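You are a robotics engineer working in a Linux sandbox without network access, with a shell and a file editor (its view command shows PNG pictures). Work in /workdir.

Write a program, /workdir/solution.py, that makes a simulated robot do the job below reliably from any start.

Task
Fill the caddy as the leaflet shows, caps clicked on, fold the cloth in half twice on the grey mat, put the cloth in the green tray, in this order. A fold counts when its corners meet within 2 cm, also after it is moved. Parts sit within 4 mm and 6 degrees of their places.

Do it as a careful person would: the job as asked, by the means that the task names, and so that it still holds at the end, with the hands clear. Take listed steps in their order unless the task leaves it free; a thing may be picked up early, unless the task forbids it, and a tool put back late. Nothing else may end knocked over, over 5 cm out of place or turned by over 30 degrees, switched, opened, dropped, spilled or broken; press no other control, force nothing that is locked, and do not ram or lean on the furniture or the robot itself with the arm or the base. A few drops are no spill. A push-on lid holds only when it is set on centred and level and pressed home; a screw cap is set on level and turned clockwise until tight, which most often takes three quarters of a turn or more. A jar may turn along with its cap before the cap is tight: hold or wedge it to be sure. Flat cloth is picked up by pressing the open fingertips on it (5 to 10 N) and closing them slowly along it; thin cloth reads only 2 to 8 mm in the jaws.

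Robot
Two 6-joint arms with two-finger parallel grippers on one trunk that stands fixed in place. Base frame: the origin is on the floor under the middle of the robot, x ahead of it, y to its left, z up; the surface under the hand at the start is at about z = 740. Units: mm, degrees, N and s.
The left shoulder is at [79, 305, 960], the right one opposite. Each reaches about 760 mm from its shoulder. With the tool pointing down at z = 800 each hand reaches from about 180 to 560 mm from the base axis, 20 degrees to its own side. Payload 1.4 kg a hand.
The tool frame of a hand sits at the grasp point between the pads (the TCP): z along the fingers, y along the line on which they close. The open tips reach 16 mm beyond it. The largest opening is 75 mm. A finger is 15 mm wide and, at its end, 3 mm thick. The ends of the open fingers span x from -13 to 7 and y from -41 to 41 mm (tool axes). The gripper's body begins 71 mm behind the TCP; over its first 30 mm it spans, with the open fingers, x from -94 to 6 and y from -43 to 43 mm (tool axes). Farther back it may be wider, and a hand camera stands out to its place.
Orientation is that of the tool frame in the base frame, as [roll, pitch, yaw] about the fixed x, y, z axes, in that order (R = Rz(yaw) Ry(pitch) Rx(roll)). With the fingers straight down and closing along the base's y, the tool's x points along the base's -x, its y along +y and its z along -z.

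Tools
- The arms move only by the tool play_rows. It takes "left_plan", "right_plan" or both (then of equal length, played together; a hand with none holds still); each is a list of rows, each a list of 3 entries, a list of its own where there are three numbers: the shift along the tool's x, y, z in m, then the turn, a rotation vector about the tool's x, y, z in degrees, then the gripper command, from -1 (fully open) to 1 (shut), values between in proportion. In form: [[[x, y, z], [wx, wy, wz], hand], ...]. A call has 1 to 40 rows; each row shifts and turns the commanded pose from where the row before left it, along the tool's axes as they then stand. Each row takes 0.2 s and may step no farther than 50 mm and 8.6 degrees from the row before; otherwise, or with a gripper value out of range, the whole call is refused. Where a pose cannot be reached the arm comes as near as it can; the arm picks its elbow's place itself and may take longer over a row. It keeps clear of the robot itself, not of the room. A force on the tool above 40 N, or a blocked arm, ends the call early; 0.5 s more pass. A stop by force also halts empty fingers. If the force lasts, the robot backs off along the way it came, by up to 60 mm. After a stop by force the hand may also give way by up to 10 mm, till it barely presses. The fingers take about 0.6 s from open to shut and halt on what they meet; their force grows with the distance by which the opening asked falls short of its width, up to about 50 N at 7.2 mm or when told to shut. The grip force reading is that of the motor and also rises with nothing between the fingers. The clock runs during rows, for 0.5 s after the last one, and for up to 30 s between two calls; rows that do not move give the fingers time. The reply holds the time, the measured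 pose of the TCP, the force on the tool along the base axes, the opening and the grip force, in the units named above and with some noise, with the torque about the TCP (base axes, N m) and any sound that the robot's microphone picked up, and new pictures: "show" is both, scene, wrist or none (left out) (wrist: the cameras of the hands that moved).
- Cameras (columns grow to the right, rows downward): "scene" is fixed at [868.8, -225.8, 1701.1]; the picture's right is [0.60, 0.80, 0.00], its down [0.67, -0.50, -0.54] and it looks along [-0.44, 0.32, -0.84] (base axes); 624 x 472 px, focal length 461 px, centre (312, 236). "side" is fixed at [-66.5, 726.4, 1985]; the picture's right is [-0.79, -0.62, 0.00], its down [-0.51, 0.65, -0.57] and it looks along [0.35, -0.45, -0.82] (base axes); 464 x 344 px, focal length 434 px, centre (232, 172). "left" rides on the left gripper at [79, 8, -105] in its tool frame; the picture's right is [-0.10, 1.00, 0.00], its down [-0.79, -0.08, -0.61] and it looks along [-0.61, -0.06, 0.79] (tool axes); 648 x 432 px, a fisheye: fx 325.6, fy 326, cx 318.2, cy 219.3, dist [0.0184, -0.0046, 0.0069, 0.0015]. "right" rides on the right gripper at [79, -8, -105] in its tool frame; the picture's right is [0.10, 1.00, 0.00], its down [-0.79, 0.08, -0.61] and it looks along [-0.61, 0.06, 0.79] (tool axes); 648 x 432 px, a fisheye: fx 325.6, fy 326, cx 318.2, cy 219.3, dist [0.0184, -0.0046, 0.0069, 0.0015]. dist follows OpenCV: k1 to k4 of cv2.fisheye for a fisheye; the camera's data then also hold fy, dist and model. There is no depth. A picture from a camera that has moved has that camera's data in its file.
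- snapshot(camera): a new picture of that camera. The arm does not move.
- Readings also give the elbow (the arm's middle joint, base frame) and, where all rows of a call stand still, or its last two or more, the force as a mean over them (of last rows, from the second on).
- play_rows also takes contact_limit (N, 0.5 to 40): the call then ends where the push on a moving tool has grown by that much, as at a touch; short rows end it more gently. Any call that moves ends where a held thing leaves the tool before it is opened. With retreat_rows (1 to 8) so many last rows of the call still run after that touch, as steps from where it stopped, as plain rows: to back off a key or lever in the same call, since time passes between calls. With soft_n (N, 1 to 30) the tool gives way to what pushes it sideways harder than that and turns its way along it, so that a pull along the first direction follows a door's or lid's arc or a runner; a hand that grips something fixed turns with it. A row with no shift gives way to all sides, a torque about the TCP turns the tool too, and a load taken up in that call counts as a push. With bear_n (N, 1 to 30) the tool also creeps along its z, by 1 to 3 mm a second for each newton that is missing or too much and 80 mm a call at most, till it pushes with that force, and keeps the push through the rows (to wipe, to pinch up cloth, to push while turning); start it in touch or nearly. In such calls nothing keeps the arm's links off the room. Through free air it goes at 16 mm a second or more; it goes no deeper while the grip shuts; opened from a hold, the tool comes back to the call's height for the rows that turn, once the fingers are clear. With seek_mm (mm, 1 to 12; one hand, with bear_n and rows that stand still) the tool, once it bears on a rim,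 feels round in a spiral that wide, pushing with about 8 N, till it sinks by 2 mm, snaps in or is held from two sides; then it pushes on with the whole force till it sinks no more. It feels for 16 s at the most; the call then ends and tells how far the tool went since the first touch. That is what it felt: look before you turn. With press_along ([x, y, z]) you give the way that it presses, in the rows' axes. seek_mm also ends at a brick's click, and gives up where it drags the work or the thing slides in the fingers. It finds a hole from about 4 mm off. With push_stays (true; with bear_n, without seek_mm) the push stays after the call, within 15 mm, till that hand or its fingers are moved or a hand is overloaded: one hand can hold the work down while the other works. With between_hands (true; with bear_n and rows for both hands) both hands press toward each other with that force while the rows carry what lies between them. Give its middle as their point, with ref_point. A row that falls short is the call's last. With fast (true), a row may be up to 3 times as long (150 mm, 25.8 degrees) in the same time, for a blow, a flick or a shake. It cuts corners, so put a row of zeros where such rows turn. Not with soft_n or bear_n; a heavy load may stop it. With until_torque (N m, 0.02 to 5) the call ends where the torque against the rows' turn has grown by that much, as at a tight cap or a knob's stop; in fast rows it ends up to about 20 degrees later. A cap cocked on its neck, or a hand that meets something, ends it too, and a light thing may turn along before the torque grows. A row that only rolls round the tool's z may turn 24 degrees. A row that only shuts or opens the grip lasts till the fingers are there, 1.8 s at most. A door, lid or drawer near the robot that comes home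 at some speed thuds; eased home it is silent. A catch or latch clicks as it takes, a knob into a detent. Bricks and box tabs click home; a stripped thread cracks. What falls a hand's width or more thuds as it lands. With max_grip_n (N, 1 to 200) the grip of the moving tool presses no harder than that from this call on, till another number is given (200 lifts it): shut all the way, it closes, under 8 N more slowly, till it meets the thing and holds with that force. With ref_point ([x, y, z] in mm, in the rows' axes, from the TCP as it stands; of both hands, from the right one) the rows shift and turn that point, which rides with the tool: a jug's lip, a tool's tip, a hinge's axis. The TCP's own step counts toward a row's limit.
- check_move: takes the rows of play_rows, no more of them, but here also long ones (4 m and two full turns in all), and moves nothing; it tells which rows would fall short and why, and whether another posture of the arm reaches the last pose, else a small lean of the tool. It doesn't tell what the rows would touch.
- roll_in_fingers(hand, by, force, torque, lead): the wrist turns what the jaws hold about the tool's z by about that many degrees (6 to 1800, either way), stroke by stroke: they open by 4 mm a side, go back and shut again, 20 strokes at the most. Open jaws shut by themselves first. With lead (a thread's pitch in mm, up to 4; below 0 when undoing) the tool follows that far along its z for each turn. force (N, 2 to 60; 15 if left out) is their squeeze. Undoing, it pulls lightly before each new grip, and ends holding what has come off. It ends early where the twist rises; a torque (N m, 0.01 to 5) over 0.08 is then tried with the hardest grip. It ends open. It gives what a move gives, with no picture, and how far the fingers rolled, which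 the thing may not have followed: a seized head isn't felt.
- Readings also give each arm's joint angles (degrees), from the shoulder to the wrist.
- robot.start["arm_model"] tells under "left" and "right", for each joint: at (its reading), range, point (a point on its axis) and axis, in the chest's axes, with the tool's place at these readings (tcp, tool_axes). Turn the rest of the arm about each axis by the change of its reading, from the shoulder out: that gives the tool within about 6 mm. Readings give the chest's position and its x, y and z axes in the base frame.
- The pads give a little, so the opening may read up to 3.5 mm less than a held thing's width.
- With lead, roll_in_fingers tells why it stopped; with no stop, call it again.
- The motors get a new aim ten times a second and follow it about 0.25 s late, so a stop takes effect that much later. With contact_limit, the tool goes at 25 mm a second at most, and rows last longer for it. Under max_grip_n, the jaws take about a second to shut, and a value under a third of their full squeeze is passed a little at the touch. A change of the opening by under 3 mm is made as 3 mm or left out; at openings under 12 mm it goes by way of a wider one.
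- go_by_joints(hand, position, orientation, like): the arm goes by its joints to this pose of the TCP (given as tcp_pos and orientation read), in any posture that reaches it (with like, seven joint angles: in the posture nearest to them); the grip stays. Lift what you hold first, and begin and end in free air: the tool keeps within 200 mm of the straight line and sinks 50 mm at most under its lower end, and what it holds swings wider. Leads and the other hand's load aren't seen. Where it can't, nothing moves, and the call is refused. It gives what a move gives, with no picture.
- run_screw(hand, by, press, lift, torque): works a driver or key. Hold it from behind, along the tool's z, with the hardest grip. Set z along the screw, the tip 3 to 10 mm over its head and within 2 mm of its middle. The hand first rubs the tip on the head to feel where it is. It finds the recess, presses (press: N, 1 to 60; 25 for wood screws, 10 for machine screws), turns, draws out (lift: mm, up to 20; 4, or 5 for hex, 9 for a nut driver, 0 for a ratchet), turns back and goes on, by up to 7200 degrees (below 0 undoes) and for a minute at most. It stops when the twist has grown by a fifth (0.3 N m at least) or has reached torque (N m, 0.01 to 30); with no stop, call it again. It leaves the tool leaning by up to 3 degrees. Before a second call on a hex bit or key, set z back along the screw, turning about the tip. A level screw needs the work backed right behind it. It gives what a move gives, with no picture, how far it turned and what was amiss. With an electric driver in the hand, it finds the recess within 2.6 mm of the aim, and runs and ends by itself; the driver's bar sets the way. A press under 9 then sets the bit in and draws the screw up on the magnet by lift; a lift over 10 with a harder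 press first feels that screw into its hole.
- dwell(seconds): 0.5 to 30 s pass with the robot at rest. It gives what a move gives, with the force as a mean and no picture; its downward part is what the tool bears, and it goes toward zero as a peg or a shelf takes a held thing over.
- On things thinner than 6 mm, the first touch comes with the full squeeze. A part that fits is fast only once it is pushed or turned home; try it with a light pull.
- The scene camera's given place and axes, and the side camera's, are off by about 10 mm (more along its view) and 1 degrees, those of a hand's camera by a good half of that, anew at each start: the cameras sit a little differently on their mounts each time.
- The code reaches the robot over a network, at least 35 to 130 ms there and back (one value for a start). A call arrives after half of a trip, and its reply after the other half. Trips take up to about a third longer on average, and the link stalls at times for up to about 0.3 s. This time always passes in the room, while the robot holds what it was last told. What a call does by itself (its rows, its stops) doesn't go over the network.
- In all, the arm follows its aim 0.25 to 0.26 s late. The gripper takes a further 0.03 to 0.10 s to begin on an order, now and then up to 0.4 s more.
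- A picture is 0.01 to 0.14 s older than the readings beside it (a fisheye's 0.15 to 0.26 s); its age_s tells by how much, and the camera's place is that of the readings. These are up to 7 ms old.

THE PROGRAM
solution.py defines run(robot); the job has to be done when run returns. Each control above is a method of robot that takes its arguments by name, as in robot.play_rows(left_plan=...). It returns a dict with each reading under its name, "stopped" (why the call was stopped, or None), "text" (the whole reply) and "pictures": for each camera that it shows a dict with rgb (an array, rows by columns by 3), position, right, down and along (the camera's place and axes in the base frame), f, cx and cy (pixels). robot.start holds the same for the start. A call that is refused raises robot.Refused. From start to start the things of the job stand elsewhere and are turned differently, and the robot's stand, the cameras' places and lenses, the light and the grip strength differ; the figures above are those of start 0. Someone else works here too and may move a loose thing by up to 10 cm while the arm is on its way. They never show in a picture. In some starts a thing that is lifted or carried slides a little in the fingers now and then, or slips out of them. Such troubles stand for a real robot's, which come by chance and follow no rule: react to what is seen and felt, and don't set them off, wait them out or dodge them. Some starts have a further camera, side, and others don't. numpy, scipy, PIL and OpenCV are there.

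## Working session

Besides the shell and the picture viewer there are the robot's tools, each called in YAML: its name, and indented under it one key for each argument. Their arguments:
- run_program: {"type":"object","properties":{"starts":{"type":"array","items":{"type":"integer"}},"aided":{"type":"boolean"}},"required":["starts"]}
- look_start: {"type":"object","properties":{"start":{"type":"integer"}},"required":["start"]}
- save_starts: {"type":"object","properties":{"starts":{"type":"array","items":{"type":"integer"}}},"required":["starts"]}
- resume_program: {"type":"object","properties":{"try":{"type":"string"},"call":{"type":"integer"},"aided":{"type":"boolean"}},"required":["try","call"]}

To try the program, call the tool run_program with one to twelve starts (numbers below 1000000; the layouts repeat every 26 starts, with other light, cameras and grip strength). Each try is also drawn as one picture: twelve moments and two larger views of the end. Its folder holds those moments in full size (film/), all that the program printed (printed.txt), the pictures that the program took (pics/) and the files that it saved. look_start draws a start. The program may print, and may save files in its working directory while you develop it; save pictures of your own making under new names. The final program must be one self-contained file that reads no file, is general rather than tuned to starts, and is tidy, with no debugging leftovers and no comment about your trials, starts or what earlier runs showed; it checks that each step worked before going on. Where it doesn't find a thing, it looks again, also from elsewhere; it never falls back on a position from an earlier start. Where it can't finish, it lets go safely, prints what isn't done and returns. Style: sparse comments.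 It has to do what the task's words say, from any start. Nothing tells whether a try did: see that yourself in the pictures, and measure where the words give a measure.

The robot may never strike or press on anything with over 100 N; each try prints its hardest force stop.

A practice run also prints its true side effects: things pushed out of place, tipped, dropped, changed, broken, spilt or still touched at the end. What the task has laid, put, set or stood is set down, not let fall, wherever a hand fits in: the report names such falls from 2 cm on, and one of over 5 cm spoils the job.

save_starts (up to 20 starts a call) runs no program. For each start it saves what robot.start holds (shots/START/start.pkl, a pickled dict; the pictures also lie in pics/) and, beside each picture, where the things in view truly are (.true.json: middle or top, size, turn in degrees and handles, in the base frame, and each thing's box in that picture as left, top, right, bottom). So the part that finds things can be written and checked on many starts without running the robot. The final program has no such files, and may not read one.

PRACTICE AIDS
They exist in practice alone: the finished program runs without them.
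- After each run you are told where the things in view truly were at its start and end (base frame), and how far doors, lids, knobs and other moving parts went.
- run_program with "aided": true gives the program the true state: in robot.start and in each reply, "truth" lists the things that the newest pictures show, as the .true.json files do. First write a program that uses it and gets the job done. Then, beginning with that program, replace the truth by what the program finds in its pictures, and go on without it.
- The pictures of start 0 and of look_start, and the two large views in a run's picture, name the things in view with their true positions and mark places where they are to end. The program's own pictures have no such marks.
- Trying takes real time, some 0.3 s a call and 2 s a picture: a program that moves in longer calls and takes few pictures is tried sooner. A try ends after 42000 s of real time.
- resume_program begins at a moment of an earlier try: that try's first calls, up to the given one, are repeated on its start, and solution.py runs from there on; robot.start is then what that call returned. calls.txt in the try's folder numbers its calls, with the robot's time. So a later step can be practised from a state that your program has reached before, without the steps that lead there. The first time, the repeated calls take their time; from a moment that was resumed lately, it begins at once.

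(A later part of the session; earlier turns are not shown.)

```bash
cd /workdir && python3 - <<'E'
import re
def sub(f,a,b,n=1):
    s=open(f).read(); assert a in s,(f,a); open(f,'w').write(s.replace(a,b,n))
sub('src/a_kin.py','from functools','from contextlib import contextmanager\nfrom functools')
sub('src/g_motion.py',"        self.chance = np.random.default_rng(1)\n","        self.chance = np.random.default_rng(1)\n        self.snaps = 0\n")
sub('src/g_motion.py','''        sizes = [np.maximum''','''        if not all(np.isfinite(o).all() for o in orders.values()):
            raise Stuck('a pose is out of reach')
        sizes = [np.maximum''')
sub('src/g_motion.py','''            reply = self.robot.play_rows(**plans, **options)
''','''            try:
                reply = self.robot.play_rows(**plans, **options)
            except self.robot.Refused as refusal:
                raise Stuck(str(refusal))
            self.snaps += any(line.startswith('heard') and ('snap' in line or 'click' in line) for line in reply['text'].splitlines())
''')
sub('src/g_motion.py','''                raise Halted(reply['stopped'] or 'a pose was out of reach')''','''                raise (Slipped if 'held thing' in reply['text'] else Halted)(reply['stopped'] or 'a pose was out of reach')''')
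sub('src/c_arm.py','class Slipped(Stuck):','class Slipped(Halted):')
sub('src/j_hands.py','''    def gaze(self, spot, distance=220., skip=(), along_=None, arms=None, near=None):
        """A picture of a spot: from above, or at a slant along a given direction."""''','''    def gaze(self, spot, distance=220., skip=(), along_=None, arms=None, near=None, unlike=()):
        """A picture of a spot: from above, or at a slant along a given direction; and not like earlier views."""''')
sub('src/j_hands.py','''            good = np.nonzero((slack(q) > 5) & (rays[:, 2] < -.45)''','''            cost += sum(8 * np.maximum(1 - norm(rays - unit(spot - view.pose.p)) / .7, 0) for view in unlike)
            good = np.nonzero((slack(q) > 5) & (rays[:, 2] < -.45)''')
sub('src/j_hands.py','''    def push(self, arm''','''    def press(self, arm):
        """Presses the held cap home, ever harder, till it snaps."""
        self.grip([arm], 0, 1, max_grip_n=200)
        snaps = self.snaps
        for force in range(5, 34, 3):
            self.play({arm: np.linspace(arm.order, self.bearing_on(arm, -force * UP, arm.hold.p), 4)[1:]})
            log('   press', force, (arm.tool() * arm.hold).p, arm.force, self.snaps - snaps)  # dev
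            if self.snaps > snaps:
                return

    def push(self, arm''')
sub('src/j_hands.py','''            self.press(arm, goal)
''','''            snaps = self.snaps
            with suppress(Halted):
                self.press(arm)
            thing.fast = self.snaps > snaps
''')
sub('src/a_kin.py','import contextmanager','import contextmanager, suppress')
sub('src/f_things.py',"        self.pose = self.base = None\n","        self.pose = self.base = None\n        self.fast = False\n")
E
cat > src/k_caddy.py <<'E'
class Filler(Hands):
    """Fills the caddy: markers, then caps, then eraser and bottle."""

    def sequence(self):
        far = lambda thing: -norm((self.caddy.pose * Pose(HOLES[thing.colour])).p - SHOULDER['left'])
        return sorted(self.markers, key=far) + sorted(self.caps, key=far) + [self.eraser, self.bottle]

    @contextmanager
    def foreseen(self, things):
        """The table as it will be when these things are in their seats; their present places count as taken."""
        poses, fixtures = [thing.pose for thing in things], self.fixtures
        self.fixtures = fixtures + [solid for thing in things for solid in thing.solids()]
        for thing in things:
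            thing.pose = self.seat(thing).poses()[0]
        try:
            yield
        finally:
            self.fixtures = fixtures
            for thing, pose in zip(things, poses):
                thing.pose = pose

    def taking(self, thing):
        return min([(options.cost[:, 0] + options.holds.cost).min() for options in self.takes(thing)] + [HOPELESS])

    def seating(self, thing):
        with self.foreseen(self.markers + self.caps):
            holds = HOLDS[thing.shape]
            return min((self.leaves(self.left, thing, self.seat(thing), holds).cost.min(1) + holds.cost).min(), HOPELESS)

    def better_stand(self):
        """A slightly different place for the empty caddy, where it bars a thing or a seat; otherwise None."""
        tests = [(self.taking, thing) for thing in self.sequence() if thing.pose] + [(self.seating, self.eraser)]
        tests = [(test, thing) for test, thing in tests if test(thing) > 38]
        if not tests:
            return None
        solids, stand = self.fixtures[1:] + self.scenery([self.caddy]), self.caddy.pose
        shifts = [0 * UP] + [30 * heading(way) for way in range(0, 360, 60)]
        tried = [(stand.shifted(shift) * flat(0, 0, 0, yaw), norm(shift) / 8 + abs(yaw) / 5) for shift in shifts for yaw in (0, -20, 20)]
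        costs = []
        for self.caddy.pose, effort in tried:
            balls = carry_balls(self.caddy.pose, CADDY.balls)
            free = gap(solids, balls) > 6 and (carry_balls(self.mat.inv(), balls)[:, 1] - balls[:, 3]).min() > MAT_HALF - 15
            costs.append(effort - 10 * (effort == 0) + sum(test(thing) for test, thing in tests) if free or effort == 0 else np.inf)
        self.caddy.pose = stand
        log('stand', [thing.name for _, thing in tests], np.array(costs))  # dev
        return Seat(None, [tried[np.argmin(costs)][0]], 0) if np.argmin(costs) else None

    def clearing_ahead(self, thing):
        """A place for a thing that the markers, once they stand, would bar; otherwise None."""
        with self.foreseen(self.markers if thing.shape is CAP else self.markers + self.caps):
            later = self.taking(thing)
        if later < 25 or later < self.taking(thing) + 8:
            return None
        with self.foreseen(self.markers):
            return self.clearings(thing, self.seat(thing))

    def spot(self, thing):
        view = self.find(thing)
        if thing.shape is CAP:
            self.face_cap(thing, view)

    def rescue(self):
        """After a step that failed: lifts the hands clear, and puts down what they still hold."""
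        for arm in self.arms:
            for attempt in range(3):
                with suppress(Stuck):
                    thing = arm.held
                    if thing:
                        self.grip([arm], 0, 2)
                    if thing and arm.opening < 9:
                        thing.pose, arm.held = arm.tool() * arm.hold, None
                        thing.pose.p[2] = TABLE + 10
                    if arm.tool().p[2] < TABLE + 190:
                        self.glide(arm, arm.tool().shifted(40 * UP), 10)
                    if arm.held:
                        self.put(arm, self.clearings(thing, self.seat(thing) if thing.shape in RESTS else None))
                    break

    def bring(self, thing, where):
        """Moves a thing that is in the way to the place that a function names, if it names one."""
        for attempt in range(3):
            try:
                if not (thing.pose and where()):
                    return
                log('BRING', thing.name, self.robot.n)  # dev
                self.spot(thing)
                seat = where()
                stance = seat and self.choose(thing, self.takes(thing), seat)[1]
                if stance:
                    self.take(thing, stance)
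                    self.put(stance.arm, seat)
                    self.find(thing)
                return
            except Stuck as trouble:
                log('   STUCK', trouble, self.robot.n)  # dev
                self.rescue()

    def seated(self, thing):
        """Tells whether a thing is seen in its seat."""
        views = []
        for _ in range(3):
            views.append(self.gaze(thing.middle(), 190., [thing], UP, unlike=views))
            self.crop(views[-1], thing.middle(), 'check')  # dev
            self.refit(self.caddy, views[-1], least=.6)
            seat = self.seat(thing).poses()[0]
            seat = seat * flat(0, 0, 0, 180 * (thing.pose.R[:, 0] @ seat.R[:, 0] < 0))
            pose, score = fit(thing.shape, seat, views[-1:], [3, 3, 3, 3, 3, 3], (10, 6, 3, 2), self.blockers(thing, views[-1]), about=thing.middle())
            miss, tilt = (pose * Pose(thing.shape.middle)).p - (seat * Pose(thing.shape.middle)).p, np.degrees(norm(pose.R[:2, 2]))
            self.note('seated? %s tilt %.1f' % (miss, tilt), thing, pose, score)  # dev
            if score > .45 and norm(miss) < 4.5 and tilt < 4.5:
                return True
        return False

    def place(self, thing):
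        for attempt in range(7):
            log(thing.name, attempt, self.robot.n)  # dev
            try:
                if thing.base and self.seated(thing):
                    return
                self.spot(thing)
                goal = self.seat(thing)
                stance, seat = self.plan(thing, goal)
                log('   take', self.desc(stance), 'cost %.0f' % self.plan_cost, seat is goal)  # dev
                self.take(thing, stance)
                self.put(stance.arm, seat)
            except Stuck as trouble:
                log('   STUCK', trouble, self.robot.n)  # dev
                self.rescue()
        raise Stuck(f'the {thing.name} is not in its place')

    def fill(self):
        self.find(self.caddy)
        self.bring(self.caddy, self.better_stand)
        for thing in self.caps + [self.eraser, self.bottle]:
            self.bring(thing, lambda: self.clearing_ahead(thing))
        for thing in self.sequence():
            self.place(thing)
            self.mark(thing.name)  # dev
E
python3 - <<'E'
def sub(f,a,b,n=1):
    s=open(f).read(); assert a in s,(f,a); open(f,'w').write(s.replace(a,b,n))
sub('/workdir/src/i_plan.py',"PAD = np.array([.75, 0, 9])\n","PAD = np.array([.75, 0, 9])\nHOPELESS = 100.\n")
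E
cat >> dev/dbg.py <<'E'
Motion.mark = lambda self, tag: checkpoint(self, tag.replace(' ', '-'))
E
python3 build.py && cat > tp4.py <<'E'
from tp import *
import lib
lib.log=lambda *a:print(*a)
for s in map(int,sys.argv[1:]):
    b=fake(s,0,Filler);t0=time.time();o=[]
    st=b.better_stand()
    if st:
        c,_=b.choose(b.caddy,b.takes(b.caddy),st);d=b.caddy.pose.inv()*st.poses()[0];o.append('caddy %s %.0f cost %.0f'%(d.p,bearing(d.R[:,0]),c));b.caddy.pose=st.poses()[0]
    for th in b.caps+[b.eraser,b.bottle]:
        seat=b.clearing_ahead(th)
        if seat:
            c,t=b.choose(th,b.takes(th),seat);o.append('stage %s %.0f'%(th.name,c))
            if t: L=b.leaves(t.arm,th,seat,Holds(one(t.hold),[t.width],[0]));th.pose=L.stance(0,L.cost.argmin()).tool*t.hold
    for th in b.sequence():
        oo=th.name[:2]+th.name.split()[-1][0].upper();g=b.seat(th)
        try:
            for k in range(3):
                t,seat=b.plan(th,g);L=b.leaves(t.arm,th,seat,Holds(one(t.hold),[t.width],[0]));l=L.stance(0,L.cost.argmin())
                oo+=' %.0f%s'%(b.plan_cost,'R'*(l.arm.side=='right'));th.pose=l.tool*t.hold
                if seat is g:break
        except Stuck: oo+=' FAIL'
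        o.append(oo);th.pose=g.poses()[0]
    print(s,'%.0fs'%(time.time()-t0),' | '.join(o),flush=True)
E
export OMP_NUM_THREADS=1; (python3 tp4.py 0 2 4 6 8 10 12 14 16 18 20 22 24 > tmp/p0.txt 2>&1 & python3 tp4.py 1 3 5 7 9 11 13 15 17 19 21 23 25 > tmp/p1.txt 2>&1; wait); cat tmp/p0.txt tmp/p1.txt
```

```text
0 14s grM 10 | reM 10 | blM 11 | blM 11 | grC 12 | reC 28 | blC 14 | blC 10 | erE 17 | boB 14
stand ['eraser'] [ 90.   104.    17.46 103.75 107.75  21.72 103.75 107.75  21.38 103.75 107.75  21.21  20.74 107.75  21.21    inf    inf    inf    inf    inf    inf]
2 18s caddy [0. 0. 0.] 20 cost inf | blM 10 | blM 10 | reM 10 | grM 11 | blC 13 | blC 13 | reC 13 | grC 11 | erE 20 | boB 6
4 17s blM 10 | blM 11 | reM 10 | grM 11 | blC 13 | blC 16 | reC 10 | grC 10 | erE 22 17 | boB 6
stand ['eraser'] [ 90.    16.41  19.86 103.75  21.53 107.75 103.75  20.46 107.75 103.75  19.17  23.1   21.95  18.99  20.96 103.75  19.96  21.37 103.75  22.11  24.82]
6 34s caddy [0. 0. 0.] -20 cost 5 | grM 11 | reM 11 | blM 11 | blM 11 | grC 11 | reC 23 10 | blC 14 | blC 11 | erE 16 | boB 9
8 21s blM 11 | blM 11 | grM 11 | reM 16 | blC FAIL | blC 10 | grC 10 | reC 12 | erE 26 | boB 5
10 27s blM 10 | blM 11 | reM 11 | grM 11 | blC 25 12 | blC 10 | reC 11 | grC 23 10 | erE 14 | boB 5
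stand ['green cap'] [ 90.    36.89 104.   103.75 107.75 107.75 103.75 107.75 107.75    inf    inf 107.75    inf  23.46 107.75  19.13    inf    inf  19.13    inf    inf]
12 29s caddy [ 17.63 -24.27   0.  ] -0 cost 5 | grM 11 | reM 11 | blM 12 | blM 13 | grC 22 | reC 12 | blC 14 | blC 12 | erE 14 | boB 5
14 20s grM 11 | reM 11 | blM 11 | blM 18 | grC 11 | reC 20R | blC 10 | blC 10 | erE 27 | boB 5
16 30s grM 11 | reM 11 | blM 11 | blM 11 | grC 10 | reC 23 10 | blC 24 | blC 10 | erE 14 | boB 5
18 18s grM 11 | reM 10 | blM 12 | blM 11 | grC 27 16 | reC 10 | blC 10 | blC 12 | erE 32 | boB 6
20 29s grM 12 | reM 11 | blM 12 | blM 12 | grC 26 | reC 23 10 | blC 13 | blC 17 | erE 13 | boB 5
22 24s stage red cap 26 | grM 11 | reM 11 | blM 11 | blM 11 | grC 15 | reC 10 | blC 10 | blC 12 | erE 14 | boB 5
24 18s blM 11 | grM 11 | blM 11 | reM 11 | blC 10 | grC 11 | blC 13 | reC 10 | erE 13 | boB 6
1 27s blM 17 | blM 14 | reM 12 | grM 11 | blC 22 11 | blC 28 | reC 24R 7 | grC 12 | erE 30 | boB 5
3 17s blM 30 | blM 10 | reM 13 | grM 14 | blC 14 | blC 10 | reC 11 | grC 10 | erE 27 | boB 5
5 21s grM 10 | reM 12 | blM 11 | blM 11 | grC 13 | reC 11 | blC 10 | blC 11 | erE 13 | boB 5
7 21s grM 10 | reM 12 | blM 11 | blM 10 | grC 10 | reC 22 10 | blC 12 | blC 13 | erE 13 | boB 5
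9 25s grM 11 | reM 11 | blM 11 | blM 11 | grC 10 | reC 20 10 | blC 18 | blC 10 | erE 17 | boB 14
stand ['eraser'] [90.     inf   inf   inf   inf   inf   inf   inf   inf 20.24 20.69   inf 15.53 19.53   inf 20.24 30.93 20.84   inf   inf   inf]
11 39s caddy [  0. -30.   0.] 0 cost 7 | blM 11 | grM 11 | blM 11 | reM 14 | blC 21 | grC 15 | blC 10 | reC 22 10 | erE 23 | boB 5
13 44s stage green cap 25 | blM 10 | blM 11 | reM 11 | grM 11 | blC 12 | blC 20 10 | reC 36 10 | grC 10 | erE 15 | boB 5
15 15s grM 16 | reM 12 | blM 11 | blM 17 | grC 11 | reC 10 | blC 13 | blC 11 | erE 26 | boB 13
17 42s stage red cap 28 | grM 11 | blM 11 | reM 11 | blM 11 | grC 14 | blC 21 10 | reC 10 | blC 21 10 | erE 15 | boB 5
19 17s grM 10 | reM 11 | blM 11 | blM 11 | grC 10 | reC 12 | blC 10 | blC 10 | erE 22 15 | boB 5
21 16s blM 10 | blM 10 | reM 10 | grM 11 | blC 15 | blC 18 | reC 11 | grC 16 | erE 16 | boB 5
23 22s grM 14 | reM 12 | blM 12 | blM 15 | grC 14 | reC FAIL | blC 23R | blC 18R | erE 25 | boB 5
25 15s grM 10 | reM 11 | blM 11 | blM 11 | grC 10 | reC 10 | blC 10 | blC 20 | erE 15 | boB 11
```

```bash
cd /workdir && cat > t20.py <<'E'
from tp import *
for s,k in ((8,0),(23,2)):
    b=fake(s,0,Filler);th=b.caps[k]
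    def rep(tag):
        print(s,tag,'taking',b.taking(th))
        for o in b.takes(th):
            c=o.cost[:,0]+o.holds.cost;i=c.argmin();print('   ',o.arm.side,o.spare,np.isfinite(c).sum(),'%.0f'%c[i],desc(o.stance(i,0)),o.holds.width[i], o.holds.pose.R[i][:,2])
    rep('now')
    with b.foreseen(b.markers):
        rep('later');cl=b.clearings(th,b.seat(th));print(cl.costs.round(),b.choose(th,b.takes(th),cl)[0])
E
python3 t20.py
```

```text
8 now taking 7.948282337727627
    left 13.0 118 8 l t10 q5 -1 q6 -87 20.0 [-1.  0. -0.]
8 later taking 13.07856997233872
    left 13.0 6 13 l t16 q5 14 q6 78 20.0 [0.98 0.   0.21]
[ 8. inf  8. 23.  8.  8.  8. 23. inf  8. 12. inf  8. 26.  8.  8.  8. 12. 12. 12. 12.  8. 16.  8.  8.  8.  8.  8.  8.  8. 23. 25.  8.  8. 12. 16.] 31.91424598134256
23 now taking 26.88364842446319
    left 27.0 5 27 l t48 q5 34 q6 -38 20.0 [ 0.67  0.   -0.74]
23 later taking 27.795442896322488
    left 27.0 3 28 l t48 q5 34 q6 -38 20.0 [ 0.67  0.   -0.74]
[ 8. 10. 10. 10.  8.  8.  7.  7.  7.  8.  8.  8. 10.  7.  8. 10. 18.  7. 10.  7.  7. 10.  7. 15. 13.  7.  7.  7. 10.  7. 10.  8. 20. 10. 16.  7.] 38.00188085972998
```

```bash
cd /workdir && cat > t20.py <<'E'
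from tp import *
for s,k in ((8,0),(23,2)):
    b=fake(s,0,Filler);th=b.caps[k]
    for m in b.markers: m.pose=b.seat(m).poses()[0]
    for rep in range(4):
        T=b.takes(th);cl=b.clearings(th,b.seat(th));print(s,len(T),b.choose(th,T,b.seat(th))[0],b.choose(th,T,cl)[0], np.isfinite(cl.costs).sum())
    o=T[0];ok=np.nonzero(np.isfinite(o.cost[:,0]))[0];L=b.leaves(o.arm,th,cl,o.holds[ok]);print(L.cost.min(0).round(), o.cost[ok,0])
E
python3 t20.py
```

```text
8 1 inf 31.91424598134256 32
8 1 inf 36.87728509414097 30
8 1 inf inf 33
8 1 inf 31.908808628611602 33
[inf inf inf inf inf 19. inf inf inf inf inf inf inf inf inf inf inf inf inf inf inf inf inf inf inf inf inf inf inf inf inf inf inf inf inf inf] [10.08 13.17 12.6   6.25 18.14 17.27]
23 1 34.332384370373425 38.00186021436826 36
23 1 34.332384370373425 38.00188003127673 36
23 1 34.332384370373425 38.001877247518905 34
23 1 34.332384370373425 38.0018796164035 35
[10. 10. 20. 11. inf 10. 12. inf 23. 13. 10. 10. 10. inf 12. 10. inf 11. 21. 12. inf 35. 10. 10. 10. 10. inf 13. 20. 10. 13. 20. 10. 13. 11. 15.] [34.34 25.59 22.3 ]
```

```bash
cd /workdir && python3 - <<'E'
def sub(f,a,b,n=1):
    s=open(f).read(); assert a in s,(f,a); open(f,'w').write(s.replace(a,b,n))
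sub('src/i_plan.py','''def holds_on(shape, stations, ends=()):''','''def holds_on(shape, stations, ends=(), rolls=(0,)):''')
sub('src/i_plan.py','''    rows = [(*station, depth, 0, swing) for station in stations for depth in (7, 10, 13) for swing in range(0, 360, 6)]''','''    rows = [(*station, depth, roll, swing) for station in stations for depth in (7, 10, 13) for roll in rolls for swing in range(0, 360, 6)]''')
sub('src/i_plan.py','''for x in (-44, 0, 44)])}''','''for x in (-44, 0, 44)], rolls=(0, 180))}''')
sub('src/i_plan.py','''        rests = stack(RESTS[thing.shape])[self.chance.integers(len(RESTS[thing.shape]), size=1500)]
        poses = self.mat * Pose(np.c_[draw(-190, 120), draw(MAT_HALF + 25, 490), draw(-2, -2)], rot(2, draw(0, 360))) * rests
''','''        rests = RESTS[thing.shape]
        kinds = np.arange(1500) % len(rests)
        poses = self.mat * Pose(np.c_[draw(-190, 120), draw(MAT_HALF + 25, 490), draw(-2, -2)], rot(2, draw(0, 360))) * stack(rests)[kinds]
''')
sub('src/i_plan.py','''        best = np.argsort(-room, kind='stable')[:36]
''','''        best = np.concatenate([np.argsort(-room * (kinds == k), kind='stable')[:36 // len(rests)] for k in range(len(rests))])
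''')
sub('src/i_plan.py','CAP: [lying(-20, 0, 10, 0), Pose()]','CAP: [lying(-20, 0, 10, 0)] * 2 + [Pose()]')
sub('src/k_caddy.py','''        with self.foreseen(self.markers if thing.shape is CAP else self.markers + self.caps):
            later = self.taking(thing)
        if later < 25 or later < self.taking(thing) + 8:
            return None
        with self.foreseen(self.markers):
            return self.clearings(thing, self.seat(thing))
''','''        now, sequence = self.taking(thing), self.sequence()
        with self.foreseen(sequence[:sequence.index(thing)]):
            return self.clearings(thing, self.seat(thing)) if self.taking(thing) > max(now + 4, 18) else None
''')
E
python3 build.py; export OMP_NUM_THREADS=1; (python3 tp4.py 2 8 12 20 22 > tmp/p0.txt 2>&1 & python3 tp4.py 11 13 17 23 25 > tmp/p1.txt 2>&1; wait); cat tmp/p0.txt tmp/p1.txt
```

```text
stand ['eraser'] [ 90.   104.    17.46 103.75 107.75  21.72 103.75 107.75  21.38 103.75 107.75  21.21  20.74 107.75  21.21    inf    inf    inf    inf    inf    inf]
2 23s caddy [0. 0. 0.] 20 cost 5 | blM 10 | blM 10 | reM 10 | grM 11 | blC 13 | blC 13 | reC 13 | grC 11 | erE 20 | boB 6
8 24s blM 11 | blM 11 | grM 11 | reM 16 | blC 34 15 | blC 10 | grC 10 | reC 12 | erE 26 | boB 5
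stand ['green cap'] [ 90.    36.89 104.   103.75 107.75 107.75 103.75 107.75 107.75    inf    inf 107.75    inf  23.46 107.75  19.13    inf    inf  19.13    inf    inf]
12 33s caddy [ 17.63 -24.27   0.  ] -0 cost 5 | grM 11 | reM 11 | blM 12 | blM 13 | grC 22 | reC 12 | blC 14 | blC 12 | erE 14 | boB 5
20 31s grM 12 | reM 11 | blM 12 | blM 12 | grC 26 | reC 22 12 | blC 13 | blC 17 | erE 13 | boB 5
22 26s stage red cap 26 | grM 11 | reM 11 | blM 11 | blM 11 | grC 15 | reC 10 | blC 10 | blC 12 | erE 14 | boB 5
stand ['eraser'] [90.     inf   inf   inf   inf   inf   inf   inf   inf 20.24 20.69   inf 15.53 19.53   inf 20.24 30.93 20.84   inf   inf   inf]
11 42s caddy [  0. -30.   0.] 0 cost 7 | blM 11 | grM 11 | blM 11 | reM 14 | blC 21 | grC 15 | blC 10 | reC 22 10 | erE 23 | boB 5
13 41s stage red cap 29 | stage green cap 25 | blM 10 | blM 11 | reM 11 | grM 11 | blC 12 | blC 20 10 | reC 10 | grC 10 | erE 15 | boB 5
17 39s stage red cap 28 | grM 11 | blM 11 | reM 11 | blM 11 | grC 14 | blC 21 10 | reC 10 | blC 21 10 | erE 15 | boB 5
23 32s stage red cap 37 | grM 15 | reM 12 | blM 12 | blM 15 | grC 14 | reC 7 | blC 23R | blC 18R | erE 25 | boB 5
25 17s grM 10 | reM 11 | blM 11 | blM 11 | grC 10 | reC 10 | blC 10 | blC 20 | erE 15 | boB 11
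```

```bash
cd /workdir
cat > dev/go.py <<'E'
def run(robot):
    robot = Rec(robot); t0 = time.time()
    try:
        if robot.start['clock'] > 1: b = restore(Filler, robot); b.__dict__.setdefault('snaps', 0)
        else: b = Filler(robot); b.calibrate(); checkpoint(b, 'cal')
        if not b.things: b.furnish()
        b.fill(); b.park(b.left); b.park(b.right); checkpoint(b, 'filled')
    except Exception: print(traceback.format_exc()[-500:]); log(traceback.format_exc())
    print('calls', robot.n, 'real %.0f' % (time.time() - t0))
E
echo 011 > tmp/from; python3 build.py dbg go && python3 -c "import ast;ast.parse(open('solution.py').read())"
```

```text
(no output)
```

resume_program:
  try: "011_start3"
  call: 77
  aided: true

```text
start 3: the program ran to its end; ended at 1165 s after 508 calls; force stops 0; side effects: none; picture: runs/047_start3/film.png
truly, at the start (base frame, mm): marker caddy middle [557.0, 248.0, 763.0], turned -171.0 degrees; black marker middle [373.0, 397.0, 755.0], turned -90.0 degrees; blue marker middle [373.0, 485.0, 755.0], turned -90.0 degrees; red marker middle [373.0, 355.0, 755.0], turned -90.0 degrees; green marker middle [373.0, 441.0, 755.0], turned -90.0 degrees; board eraser middle [669.0, 444.0, 755.0], turned 115.0 degrees; board spray bottle middle [512.0, 400.0, 798.0], turned -144.0 degrees; black marker cap middle [531.0, 483.0, 750.0], turned 92.0 degrees; blue marker cap middle [363.0, 272.0, 750.0], turned -70.0 degrees; red marker cap middle [464.0, 522.0, 750.0], turned -166.0 degrees; green marker cap middle [273.0, 469.0, 750.0], turned 80.0 degrees; cloth middle [473.0, -29.0, 744.0], its own corners [[293.0, 92.0, 743.0], [351.0, -208.0, 743.0], [652.0, -145.0, 743.0], [598.0, 139.0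, 743.0]], 99% lying open; grey mat top [484.0, -5.0, 742.0], turned -90.0 degrees; tray top [680.0, -327.0, 744.0], turned -90.0 degrees
truly, at the end (base frame, mm): marker caddy middle [557.0, 248.0, 763.0], turned -171.0 degrees; black marker middle [627.0, 229.0, 810.0], turned -81.0 degrees; blue marker middle [584.0, 223.0, 810.0], turned -133.0 degrees; red marker middle [541.0, 216.0, 810.0], turned -169.0 degrees; green marker middle [497.0, 210.0, 810.0], turned -122.0 degrees; board eraser middle [669.0, 444.0, 755.0], turned 115.0 degrees; board spray bottle middle [513.0, 403.0, 798.0], turned -144.0 degrees; black marker cap middle [627.0, 229.0, 864.0], turned 139.0 degrees; blue marker cap middle [584.0, 223.0, 864.0], turned 137.0 degrees; red marker cap middle [297.0, 260.0, 760.0], turned 86.0 degrees; green marker cap middle [273.0, 469.0, 750.0], turned 80.0 degrees; cloth middle [473.0, -29.0, 744.0], its own corners [[293.0, 92.0, 743.0], [351.0, -208.0, 743.0], [652.0, -145.0, 743.0], [598.0, 139.0, 743.0]], 99% lying open; grey mat top [484.0, -5.0, 742.0], turned -90.0 degrees; tray top [680.0, -327.0, 744.0], turned -90.0 degrees
Traceback (most recent call last):
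  File "solution.py", line 1777, in run
    b.fill(); b.park(b.left); b.park(b.right); checkpoint(b, 'filled')
    ~~~~~~^^
  File "solution.py", line 1691, in fill
    self.place(thing)
    ~~~~~~~~~~^^^^^^^
  File "solution.py", line 1683, in place
    raise Stuck(f'the {thing.name} is not in its place')
<run_path>.Stuck: the red cap is not in its place

calls 585 real 1051
```

```bash
cd /workdir && cut -c1-150 runs/047_start3/out.txt | grep -v "^   hold 1.00\|^   hold 0.9\|dip\|straight" | head -230
```

```text
restored /workdir/runs/011_start3/ck_77_cal_149.5.pkl -8.73252477684666
    refit caddy 0.83 moved [ 0.1 -0.7  0.4] err [ 0.6 -0.   0.3] tilt 0
black marker 0 79
    refit black marker 0.86 moved [-0.  -0.5  0.2] err [0.1 0.4 0.5] tilt 90
   take left tilt 30 q5 30 q6 1 cost 29 True
    refit black marker 0.88 moved [ 1.2 -0.1  0.1] err [1.3 0.3 0.6] tilt 90
   gripped 13.4 of 17.3 miss [-11.3  -0.8   1.9]
   put left tilt 90 q5 62 q6 -2 cost 8
   hold 0.86 [10.7  0.3 -1.4] [0.1 1.  0.3] 13.2
    refit caddy 0.82 moved [ 0.2  0.4 -0.5] err [ 0.8  0.4 -0.2] tilt 0
   hold 0.89 [0.1 0.1 0. ] [ 0.1  0.2 -0.1] 13.2
   miss [ 3.5 -1.5  2.9] skew 0.8
   hold 0.89 [ 0. -0.  0.] [0.1 0.  0. ] 13.2
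   miss [ 0.1 -0.4  0.8] skew 0.6
   entered [ 1.4  3.  30.7]
   seated [2.  1.6 0.3]
black marker 1 105
    refit caddy 0.74 moved [-0.6  0.9 -0.4] err [ 0.1  1.3 -0.6] tilt 0
    seated? [-0.7 -0.5  2.1] tilt 1.9 black marker 0.92 moved [-0.7 -0.5  2.1] err [-1.1  1.   2.1] tilt 0
checkpoint 107 black-marker
blue marker 0 107
    refit blue marker 0.79 moved [ 1.4  0.  -0. ] err [1.4 1.1 0.2] tilt 90
   take left tilt 6 q5 3 q6 22 cost 11 True
    refit blue marker 0.85 moved [-0.9 -0.5  0.5] err [0.6 0.6 0.7] tilt 90
   gripped 13.2 of 14.0 miss [-0.3 -0.1  2.2]
   put left tilt 84 q5 -58 q6 9 cost 3
   hold 0.73 [-0.2  0.3 -1.1] [ 0. -3.  0.] 13.2
    refit caddy 0.82 moved [0.6 0.5 0.6] err [ 0.8  1.8 -0. ] tilt 0
   hold 0.82 [ 0.2 -0.1 -1.5] [ 0.  -1.7  0. ] 13.2
   miss [-1.1  1.  -3.6] skew 1.8
   entered [ 1.1 -1.1 31.5]
   seated [ 1.6 -0.7  0.8]
blue marker 1 133
    refit caddy 0.90 moved [-0.5 -0.4 -0.4] err [ 0.3  1.4 -0.4] tilt 0
    seated? [0.5 0.2 0.9] tilt 0.3 blue marker 0.90 moved [0.5 0.2 0.9] err [-0.2  1.3  0.7] tilt 0
checkpoint 135 blue-marker
red marker 0 135
    refit red marker 0.88 moved [ 0.5  0.8 -0.1] err [0.7 0.9 0.3] tilt 90
   take left tilt 21 q5 20 q6 -3 cost 12 True
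    refit red marker 0.83 moved [-0.3 -1.   0.5] err [ 0.3 -0.1  0.9] tilt 90
   gripped 13.4 of 14.0 miss [ 1.2 -1.3  0.1]
   put left tilt 84 q5 -58 q6 9 cost 3
   hold 0.85 [-0.9  0.1 -0.8] [0.  1.1 0.1] 13.4
    refit caddy 0.73 moved [ 0.5 -0.7  0.4] err [0.8 0.7 0.1] tilt 0
   hold 0.85 [ 0.   0.2 -0.3] [ 0.1 -0.5 -0.2] 13.4
   miss [ 0.6  0.7 -2.5] skew 0.5
   entered [ 2.1 -1.2 31. ]
   seated [2.7 0.5 0.5]
red marker 1 161
    refit caddy 0.82 moved [ 0.2  1.5 -0.3] err [ 0.9  2.2 -0.2] tilt 0
    seated? [-0.6  0.3  2.7] tilt 2.5 red marker 0.80 moved [-0.5  0.3  2.7] err [-1.   1.6  2.5] tilt 0
checkpoint 163 red-marker
green marker 0 163
    refit green marker 0.85 moved [0.5 0.1 0.1] err [0.7 1.  0.4] tilt 90
   take left tilt 20 q5 -17 q6 27 cost 14 True
    refit green marker 0.81 moved [-0.6 -0.1  0.1] err [0.1 1.  0.5] tilt 90
   gripped 13.2 of 14.0 miss [-3.7  0.  -2.8]
   put left tilt 90 q5 -82 q6 -1 cost 4
    refit caddy 0.77 moved [-0.1 -0.5  0.4] err [0.8 1.7 0.2] tilt 0
   hold 0.75 [0.6 0.1 1.9] [0.  4.1 0.4] 13.2
   miss [ 2.2 -5.6 -2.9] skew 4.3
   hold 0.85 [-0.   0.1 -0. ] [-0.  -0.2 -0.1] 13.2
   miss [ 0.1  1.5 -0.8] skew 0.5
   entered [ 3.3 -5.7 40.3]
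   STUCK the green marker cannot be put down as it is held 190
   put left tilt 5 q5 -5 q6 88 cost 15
   entered [ 0.9 -0.8 26.8]
   seated [ 0.9 -0.3 -0.4]
green marker 1 198
    refit green marker 0.93 moved [ 2.8 -1.2  0.6] err [ 0.6 -0.4  0.6] tilt 90
   take left tilt 24 q5 24 q6 82 cost 10 True
    refit green marker 0.86 moved [0.5 0.2 0.3] err [ 1.1 -0.2  0.8] tilt 90
   gripped 17.1 of 18.0 miss [0.7 0.3 0.1]
   put left tilt 66 q5 57 q6 -45 cost 3
   hold 0.81 [-1.4  0.  -0. ] [ 0.2 -0.1 -0.3] 17.1
    refit caddy 0.75 moved [-0.6 -1.5  0.4] err [0.2 0.2 0.6] tilt 0
    refit caddy 0.72 moved [-0.2 -0.2 -0.3] err [0.  0.  0.3] tilt 0
   miss [ 0.6 -1.6 -2.4] skew 0.5
   hold 0.84 [ 0.2  0.1 -0.6] [ 0.   0.2 -0. ] 17.1
    refit caddy 0.74 moved [0.1 0.  0. ] err [0.2 0.1 0.4] tilt 0
   miss [-0.8  1.5 -1.6] skew 0.6
   hold 0.84 [-0.1 -0.   0.2] [ 0.1 -0.1 -0. ] 17.1
    refit caddy 0.70 moved [ 0.   0.4 -0.2] err [0.2 0.5 0.2] tilt 0
   miss [-0.4  0.5 -0.7] skew 0.5
   entered [ 3.1 -0.9 39.9]
   put left tilt 66 q5 -57 q6 42 cost 3
   hold 0.87 [ 0.3  0.5 -0.7] [ 0.1  2.1 -0.4] 17.1
    refit caddy 0.76 moved [0.8 1.4 0.3] err [0.1 1.9 0.5] tilt 0
   miss [ 1.7 -2.1 -5.4] skew 1.8
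   hold 0.78 [-0.3 -0.1  0.3] [ 0.1 -1.6 -0.1] 17.1
    refit caddy 0.73 moved [ 0.  -0.8 -0. ] err [0.1 1.  0.5] tilt 0
   miss [-1.5  0.7 -0.3] skew 1.7
   hold 0.82 [-0.   0.1  0.1] [ 0.   0.3 -0. ] 17.1
    refit caddy 0.71 moved [ 0.1  0.3 -0.1] err [0.2 1.4 0.4] tilt 0
   miss [-0.  -0.3 -1.4] skew 0.5
   entered [-0.1  0.2 31.2]
   seated [0.2 0.1 0.7]
green marker 2 243
    refit caddy 0.82 moved [-0.3 -0.5 -0.6] err [ 0.8  0.8 -0.1] tilt 0
    seated? [-0.2  0.9  1.9] tilt 2.7 green marker 0.90 moved [-0.1  0.9  1.9] err [-0.2  0.1  1.4] tilt 0
checkpoint 245 green-marker
black cap 0 245
    refit black cap 1.00 moved [-0.4 -0.7 -0.4] err [-0.4  0.5 -0.3] tilt 90
   cap end 0.04 ring 0.16 side 0.20
   take left tilt 16 q5 -15 q6 -60 cost 15 True
    refit black cap 1.00 moved [1.5 1.5 0.5] err [1.2 2.  0.3] tilt 90
   gripped 19.3 of 20.0 miss [0.6 0.1 0.5]
   put left tilt 78 q5 -56 q6 18 cost 4
    refit black marker 0.90 moved [-0.7  0.3  1. ] err [-0.3  0.4  1.1] tilt 0
    refit black marker 0.94 moved [ 0.   1.1 -0.6] err [-0.3  1.5  0.5] tilt 0
   miss [ 0.6  3.3 -6.6] skew 1.0
    refit black marker 0.82 moved [ 0.6 -0.   0.3] err [0.3 1.5 0.8] tilt 0
   miss [ 1.6 -1.7  0.8] skew 1.0
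    refit black marker 0.88 moved [-0.2 -0.2  0.1] err [0.1 1.3 0.9] tilt 0
   miss [ 0.4 -0.9 -0.8] skew 1.9
   entered [-0.1 -0.2 20.1]
   seated [-0.8 -0.7 -1.3]
   press 5 [599.3 240.2 843.6] [0.2 0.3 6. ] 0
   press 8 [599.6 241.  842.5] [-3.9 -1.5  8.6] 0
   press 11 [598.6 240.9 840.9] [-1.3 -0.7 11.9] 0
   press 14 [597.6 239.5 839. ] [-0.5 -1.2 12.4] 1
black cap 1 275
    refit caddy 0.96 moved [-0.9  0.5 -0.3] err [-0.1  1.3 -0.5] tilt 0
    seated? [ 0.  -0.8 -2.8] tilt 0.4 black cap 0.97 moved [ 0.  -0.8 -2.8] err [-0.4  0.9  0. ] tilt 0
checkpoint 277 black-cap
blue cap 0 277
    refit blue cap 0.81 moved [1.5 0.9 0.3] err [1.3 1.5 0.5] tilt 90
   cap end 0.03 ring 0.27 side 0.70
   take left tilt 6 q5 5 q6 53 cost 10 True
    refit blue cap 1.00 moved [-0.6 -1.7 -1.2] err [ 0.7 -0.2 -0.7] tilt 90
   gripped 19.3 of 20.0 miss [-0.7 -1.5  1.2]
   put left tilt 84 q5 -58 q6 9 cost 4
    refit blue marker 0.71 moved [0.6 0.1 1.3] err [-0.6  1.3  1.1] tilt 0
    refit blue marker 1.00 moved [ 0.4  1.5 -1.1] err [-0.1  2.8  0. ] tilt 0
   miss [-0.2  2.  -5.3] skew 0.6
    refit blue marker 0.82 moved [ 0.5 -0.2  0.6] err [0.4 2.6 0.7] tilt 0
   miss [ 0.8 -2.3 -0.2] skew 0.6
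    refit blue marker 0.90 moved [-0.5  0.4  0.2] err [-0.2  3.   0.8] tilt 0
   miss [ 0.2 -0.1  0.3] skew 1.9
   entered [ 1.1 -1.2 21. ]
   seated [ 0.7 -2.3 -0.8]
   press 5 [556.3 230.7 844.5] [2.6 1.  4.3] 0
   press 8 [556.  232.  843.5] [ 1.1 -0.4  8. ] 0
   press 11 [555.3 232.4 841.7] [-0.6 -0.5 11.8] 0
   press 14 [554.8 232.5 840. ] [ 1.2 -0.9 13.6] 1
blue cap 1 306
    refit caddy 0.82 moved [ 0.5 -0.9  0.2] err [ 0.4  0.4 -0.3] tilt 0
    seated? [-3.5  0.6 -1.4] tilt 1.6 blue cap 0.68 moved [-3.5  0.6 -1.4] err [-2.2 -0.1  1.5] tilt 0
checkpoint 308 blue-cap
red cap 0 308
    refit red cap 0.81 moved [ 0.9  0.7 -0. ] err [0.8 1.4 0.1] tilt 90
   cap end 0.44 ring 0.45 side 0.52
   take left tilt 30 q5 -8 q6 14 cost 11 True
    refit red cap 0.97 moved [ 1.1 -0.3 -0.9] err [ 2.   1.  -0.7] tilt 90
   gripped 19.6 of 20.0 miss [0.7 0.1 0.4]
   put left tilt 60 q5 -60 q6 -86 cost 4
    refit red marker 0.80 moved [1.  1.1 0.5] err [-0.2  0.8  0.2] tilt 0
    refit red marker 0.67 moved [ 0.3  0.7 -0.1] err [0.2 1.4 0.1] tilt 0
   miss [-2.7 17.7 -1.4] skew 21.4
    refit red marker 0.00 moved [0. 0. 0.] err [0.2 1.4 0.1] tilt 0
   STUCK the red marker has moved 327
   put left tilt 41 q5 -39 q6 -73 cost 10
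   entered [-0.6  0.9 26.3]
   seated [-1.2 -1.   0.1]
red cap 1 335
    refit red cap 0.24 moved [-4.   8.9 -0.1] err [-0.9 -1.7 -0.1] tilt 0
    refit red cap 0.31 moved [-6.5 -8.1 -0.1] err [353.7 -80.3 -17.4] tilt 0
    refit red cap 0.34 moved [ 0.6  2.4 -0.1] err [-2.9 10.  -8.1] tilt 0
   STUCK the red cap was not found 399
red cap 2 400
    refit red cap 0.63 moved [ 4.  -5.7  0.9] err [ 0.5  1.9 -7.1] tilt 0
   cap end 0.29 ring 0.48 side 0.39
   take left tilt 30 q5 -29 q6 -99 cost 10 True
    refit red cap 0.29 moved [ 3.5 -3.2  0.1] err [ 4.  -1.3 -7.1] tilt 0
   STUCK the red cap has moved 404
red cap 3 405
    refit red cap 0.63 moved [ 2.2 -7.4  0. ] err [ 2.7 -5.5 -7.1] tilt 0
   cap end 0.36 ring 0.39 side 0.41
   take left tilt 18 q5 -17 q6 -100 cost 9 True
    refit red cap 0.27 moved [-0.6  1.   0. ] err [ 2.1 -4.5 -7.1] tilt 0
   STUCK the red cap has moved 409
red cap 4 410
    refit red cap 0.45 moved [ 0.7 -3.1  0.2] err [ 3.4 -8.6 -6.9] tilt 0
    refit red cap 0.29 moved [1.3 3.6 0. ] err [-1.1 10.5 -6.9] tilt 0
    refit red cap 0.19 moved [ 0.5  4.7 -0. ] err [-1.6 10.7 -7.4] tilt 0
   STUCK the red cap was not found 474
red cap 5 475
    refit red cap 0.60 moved [ 0.7 -0.9 -0.3] err [-1.5  5.1 -7.7] tilt 0
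    refit red cap 0.26 moved [1.7 1.6 0. ] err [-0.9 10.9 -8.8] tilt 0
   STUCK the red cap was not found 537
red cap 6 538
    refit red cap 0.58 moved [ 1.7 -7.2  0.4] err [-0.9  2.2 -8.5] tilt 0
    refit red cap 0.52 moved [-0.3  3.8  0. ] err [-1.   6.9 -2.7] tilt 0
   cap end 0.75 ring 0.78 side 0.64
   take left tilt 5 q5 -5 q6 -91 cost 8 True
    refit red cap 0.34 moved [1.7 2.1 0. ] err [ 0.7  9.  -2.7] tilt 0
   STUCK the red cap has moved 584
Traceback (most recent call last):
  File "solution.py", line 1777, in run
    b.fill(); b.park(b.left); b.park(b.right); checkpoint(b, 'filled')
    ~~~~~~^^
  File "solution.py", line 1691, in fill
    self.place(thing)
    ~~~~~~~~~~^^^^^^^
  File "solution.py", line 1683, in place
    raise Stuck(f'the {thing.name} is not in its place')
<run_path>.Stuck: the red cap is not in its place
```

```bash
cd /workdir && grep -n -A16 "^red cap 0" runs/047_start3/out.txt | cut -c1-150; sed -n '2,12p;240,252p' runs/047_start3/text.txt | cut -c1-200; ls runs/047_start3/c_* | tr '\n' ' ' | sed 's/runs.047_start3.//g'; python3 show.py 3 0.7 - "runs/047_start3/c_31[0-9]*" "runs/047_start3/c_32*" "runs/047_start3/c_33*" "runs/047_start3/c_08[0-9]*"
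```

```text
182:red cap 0 308
183-    refit red cap 0.81 moved [ 0.9  0.7 -0. ] err [0.8 1.4 0.1] tilt 90
184-   cap end 0.44 ring 0.45 side 0.52
185-   take left tilt 30 q5 -8 q6 14 cost 11 True
186-    refit red cap 0.97 moved [ 1.1 -0.3 -0.9] err [ 2.   1.  -0.7] tilt 90
187-   gripped 19.6 of 20.0 miss [0.7 0.1 0.4]
188-   put left tilt 60 q5 -60 q6 -86 cost 4
189-   hold 0.93 [-1.2  0.1 -0.8] [-0.3 -1.1 -0.5] 19.6
190-    refit red marker 0.80 moved [1.  1.1 0.5] err [-0.2  0.8  0.2] tilt 0
191-   hold 0.97 [-2.  -0.1  7.8] [-0. 22. -0.] 19.6
192-    refit red marker 0.67 moved [ 0.3  0.7 -0.1] err [0.2 1.4 0.1] tilt 0
193-   miss [-2.7 17.7 -1.4] skew 21.4
194-   hold 0.90 [ 0.1 -0.  -0.2] [ 0.  -1.8  0. ] 19.6
195-    refit red marker 0.00 moved [0. 0. 0.] err [0.2 1.4 0.1] tilt 0
196-   STUCK the red marker has moved 327
197-   put left tilt 41 q5 -39 q6 -73 cost 10
198-   entered [-0.6  0.9 26.3]
78 play_rows {'left_plan': 25} 164.7 None []
79 play_rows {'left_plan': 1, 'show': 'wrist'} 165.4 None []
80 play_rows {'left_plan': 14} 180.3 None []
81 play_rows {'left_plan': 1, 'show': 'wrist'} 181.1 None []
82 play_rows {'left_plan': 16} 185.4 None []
83 play_rows {'left_plan': 1, 'show': 'wrist'} 186.2 None []
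84 play_rows {'left_plan': 2} 187.2 None []
85 play_rows {'left_plan': 3} 188.3 None []
86 play_rows {'left_plan': 2} 189.3 None []
87 play_rows {'left_plan': 2} 190.2 None []
88 play_rows {'left_plan': 1, 'max_grip_n': 30} 191.6 None []
316 play_rows {'left_plan': 1} 600.2 None []
317 play_rows {'left_plan': 3} 601.4 None []
318 play_rows {'left_plan': 1, 'max_grip_n': 30} 602.7 None []
319 play_rows {'left_plan': 4} 604.1 None []
320 play_rows {'left_plan': 32} 611.2 None []
321 play_rows {'left_plan': 1, 'show': 'wrist'} 611.9 None []
322 play_rows {'left_plan': 12} 615.0 None []
323 play_rows {'left_plan': 1, 'show': 'wrist'} 615.7 None []
324 play_rows {'left_plan': 5} 617.5 None []
325 play_rows {'left_plan': 1} 618.2 None []
326 play_rows {'left_plan': 1} 619.0 None []
327 play_rows {'left_plan': 1, 'show': 'wrist'} 619.8 None []
328 play_rows {'left_plan': 2} 620.8 None []
c_083_pre.jpg c_091_base.jpg c_093_put.jpg c_096_put.jpg c_102_seated.jpg c_107_check.jpg c_111_pre.jpg c_119_base.jpg c_121_put.jpg c_130_seated.jpg c_135_check.jpg c_139_pre.jpg c_146_base.jpg c_148_put.jpg c_158_seated.jpg c_163_check.jpg c_167_pre.jpg c_175_base.jpg c_177_put.jpg c_183_put.jpg c_188_blocked.jpg c_195_seated.jpg c_202_pre.jpg c_208_base.jpg c_210_put.jpg c_215_put.jpg c_217_put.jpg c_221_blocked.jpg c_225_put.jpg c_231_put.jpg c_234_put.jpg c_240_seated.jpg c_245_check.jpg c_247_end.jpg c_249_pre.jpg c_255_base.jpg c_257_put.jpg c_260_put.jpg c_262_put.jpg c_267_seated.jpg c_277_check.jpg c_279_end.jpg c_281_pre.jpg c_287_base.jpg c_289_put.jpg c_291_put.jpg c_295_put.jpg c_298_seated.jpg c_308_check.jpg c_310_end.jpg c_312_pre.jpg c_321_base.jpg c_323_put.jpg c_327_put.jpg c_332_seated.jpg c_402_end.jpg c_404_pre.jpg c_407_end.jpg c_409_pre.jpg c_582_end.jpg c_584_pre.jpg 
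```

View /workdir/tmp/a.png

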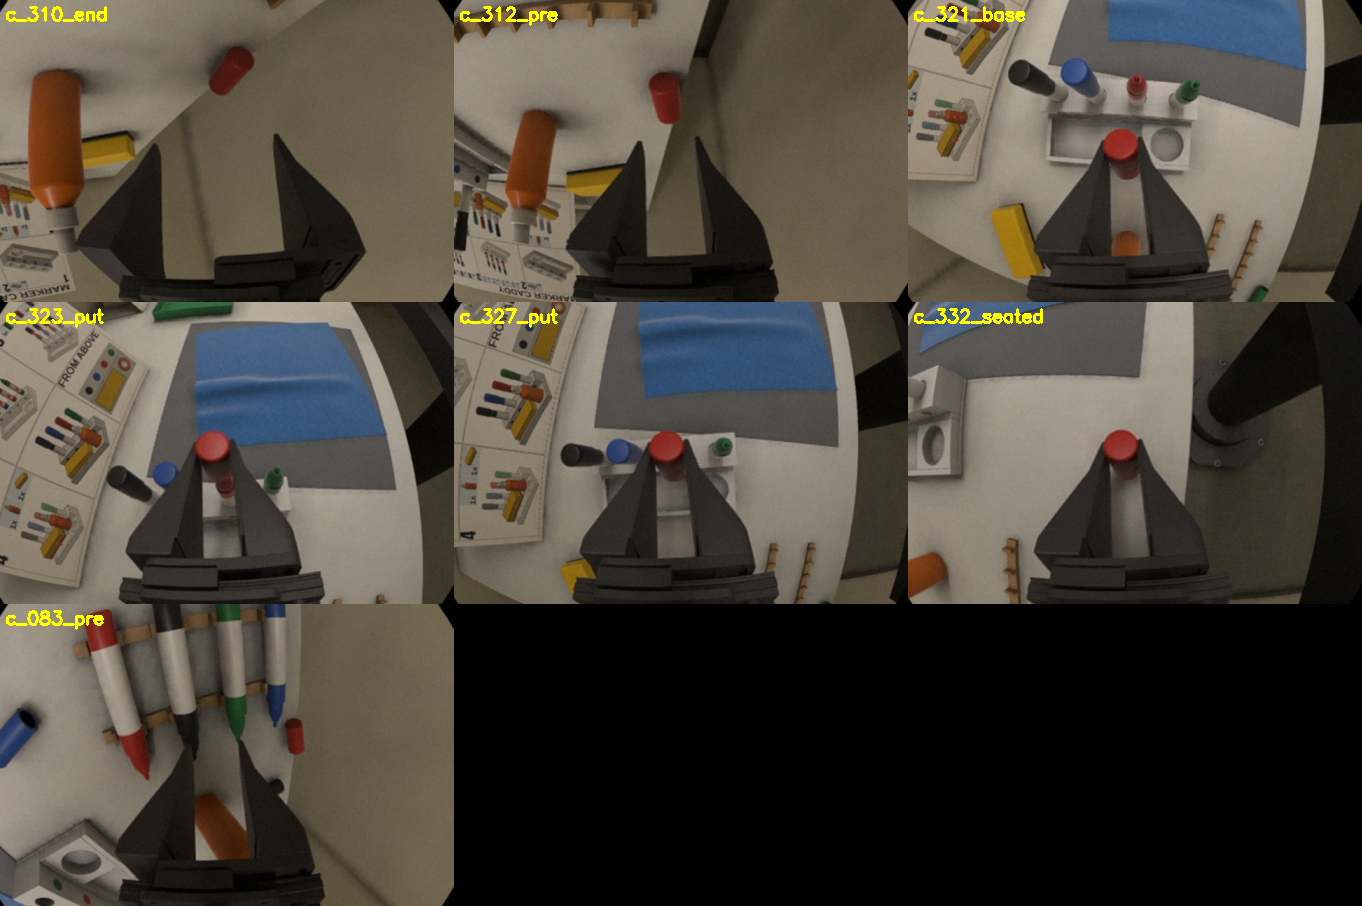

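```bash
cd /workdir && cat >> off.py <<'E'
def replay(run,b,call,side='left'):
    """arm state and view at a call of a run"""
    arm=getattr(b,side);L={n:(name,kw,r) for n,name,kw,r in load(f'/workdir/runs/{run}/log.pkl')};arm.lead[:]=0;arm.read(L[call][2])
    f=glob.glob(f'/workdir/runs/{run}/pics/{call:03d}_{side}.png')
    return View(arm,cv2.imread(f[0])[...,::-1].copy()) if f else None
E
ls runs/047_start3/pics | head -8; head -5 runs/047_start3/calls.txt; cat > t21.py <<'E'
from off import *
b=bench('047_start3','black-marker',Filler);a=b.left
for n,name,kw,r in load('runs/047_start3/log.pkl'):
    if 82<=n<=89: a.read(r);print(n,a.q,a.tool().p,a.force,a.opening,r['text'].count('\n'))
E
python3 t21.py
```

```text
102_left.json
102_left.png
105_left.json
105_left.png
107_left.json
107_left.png
116_left.json
116_left.png
1 5.3 s play_rows
2 7.7 s play_rows
3 7.7 s snapshot
4 10.2 s play_rows
5 11.0 s play_rows
82 [ 1.24 39.83 97.55 44.6  30.42  0.64] [378.13 401.41 807.  ] [ 2.9 -0.2 -1. ] 30.2 19
83 [ 1.31 39.82 97.63 44.54 30.42  0.61] [377.73 401.82 806.69] [ 0.42 -0.2   0.68] 30.2 21
84 [ 1.02 42.83 97.95 41.52 30.32  0.61] [379.22 399.78 785.77] [-1.9  0.6  0.8] 30.2 19
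85 [ 1.31 44.24 98.4  39.6  30.43  0.72] [378.73 401.91 774.98] [-2.6  0.   7. ] 30.2 19
86 [ 0.82 45.69 96.37 41.8  31.25  0.85] [379.72 401.05 774.8 ] [-3.8 -1.5  7.6] 30.0 19
87 [ 0.38 46.88 94.92 43.21 32.1   1.28] [380.62 400.69 774.21] [-1.8 -2.5 10.5] 30.0 19
88 [ 0.51 48.33 94.74 39.45 31.73  0.73] [390.79 400.28 762.04] [-2.78 -0.42  4.92] 13.4 21
89 [ 0.58 45.43 94.19 44.41 31.94  0.7 ] [384.94 401.2  785.36] [-4.   0.6  0.8] 13.2 19
```

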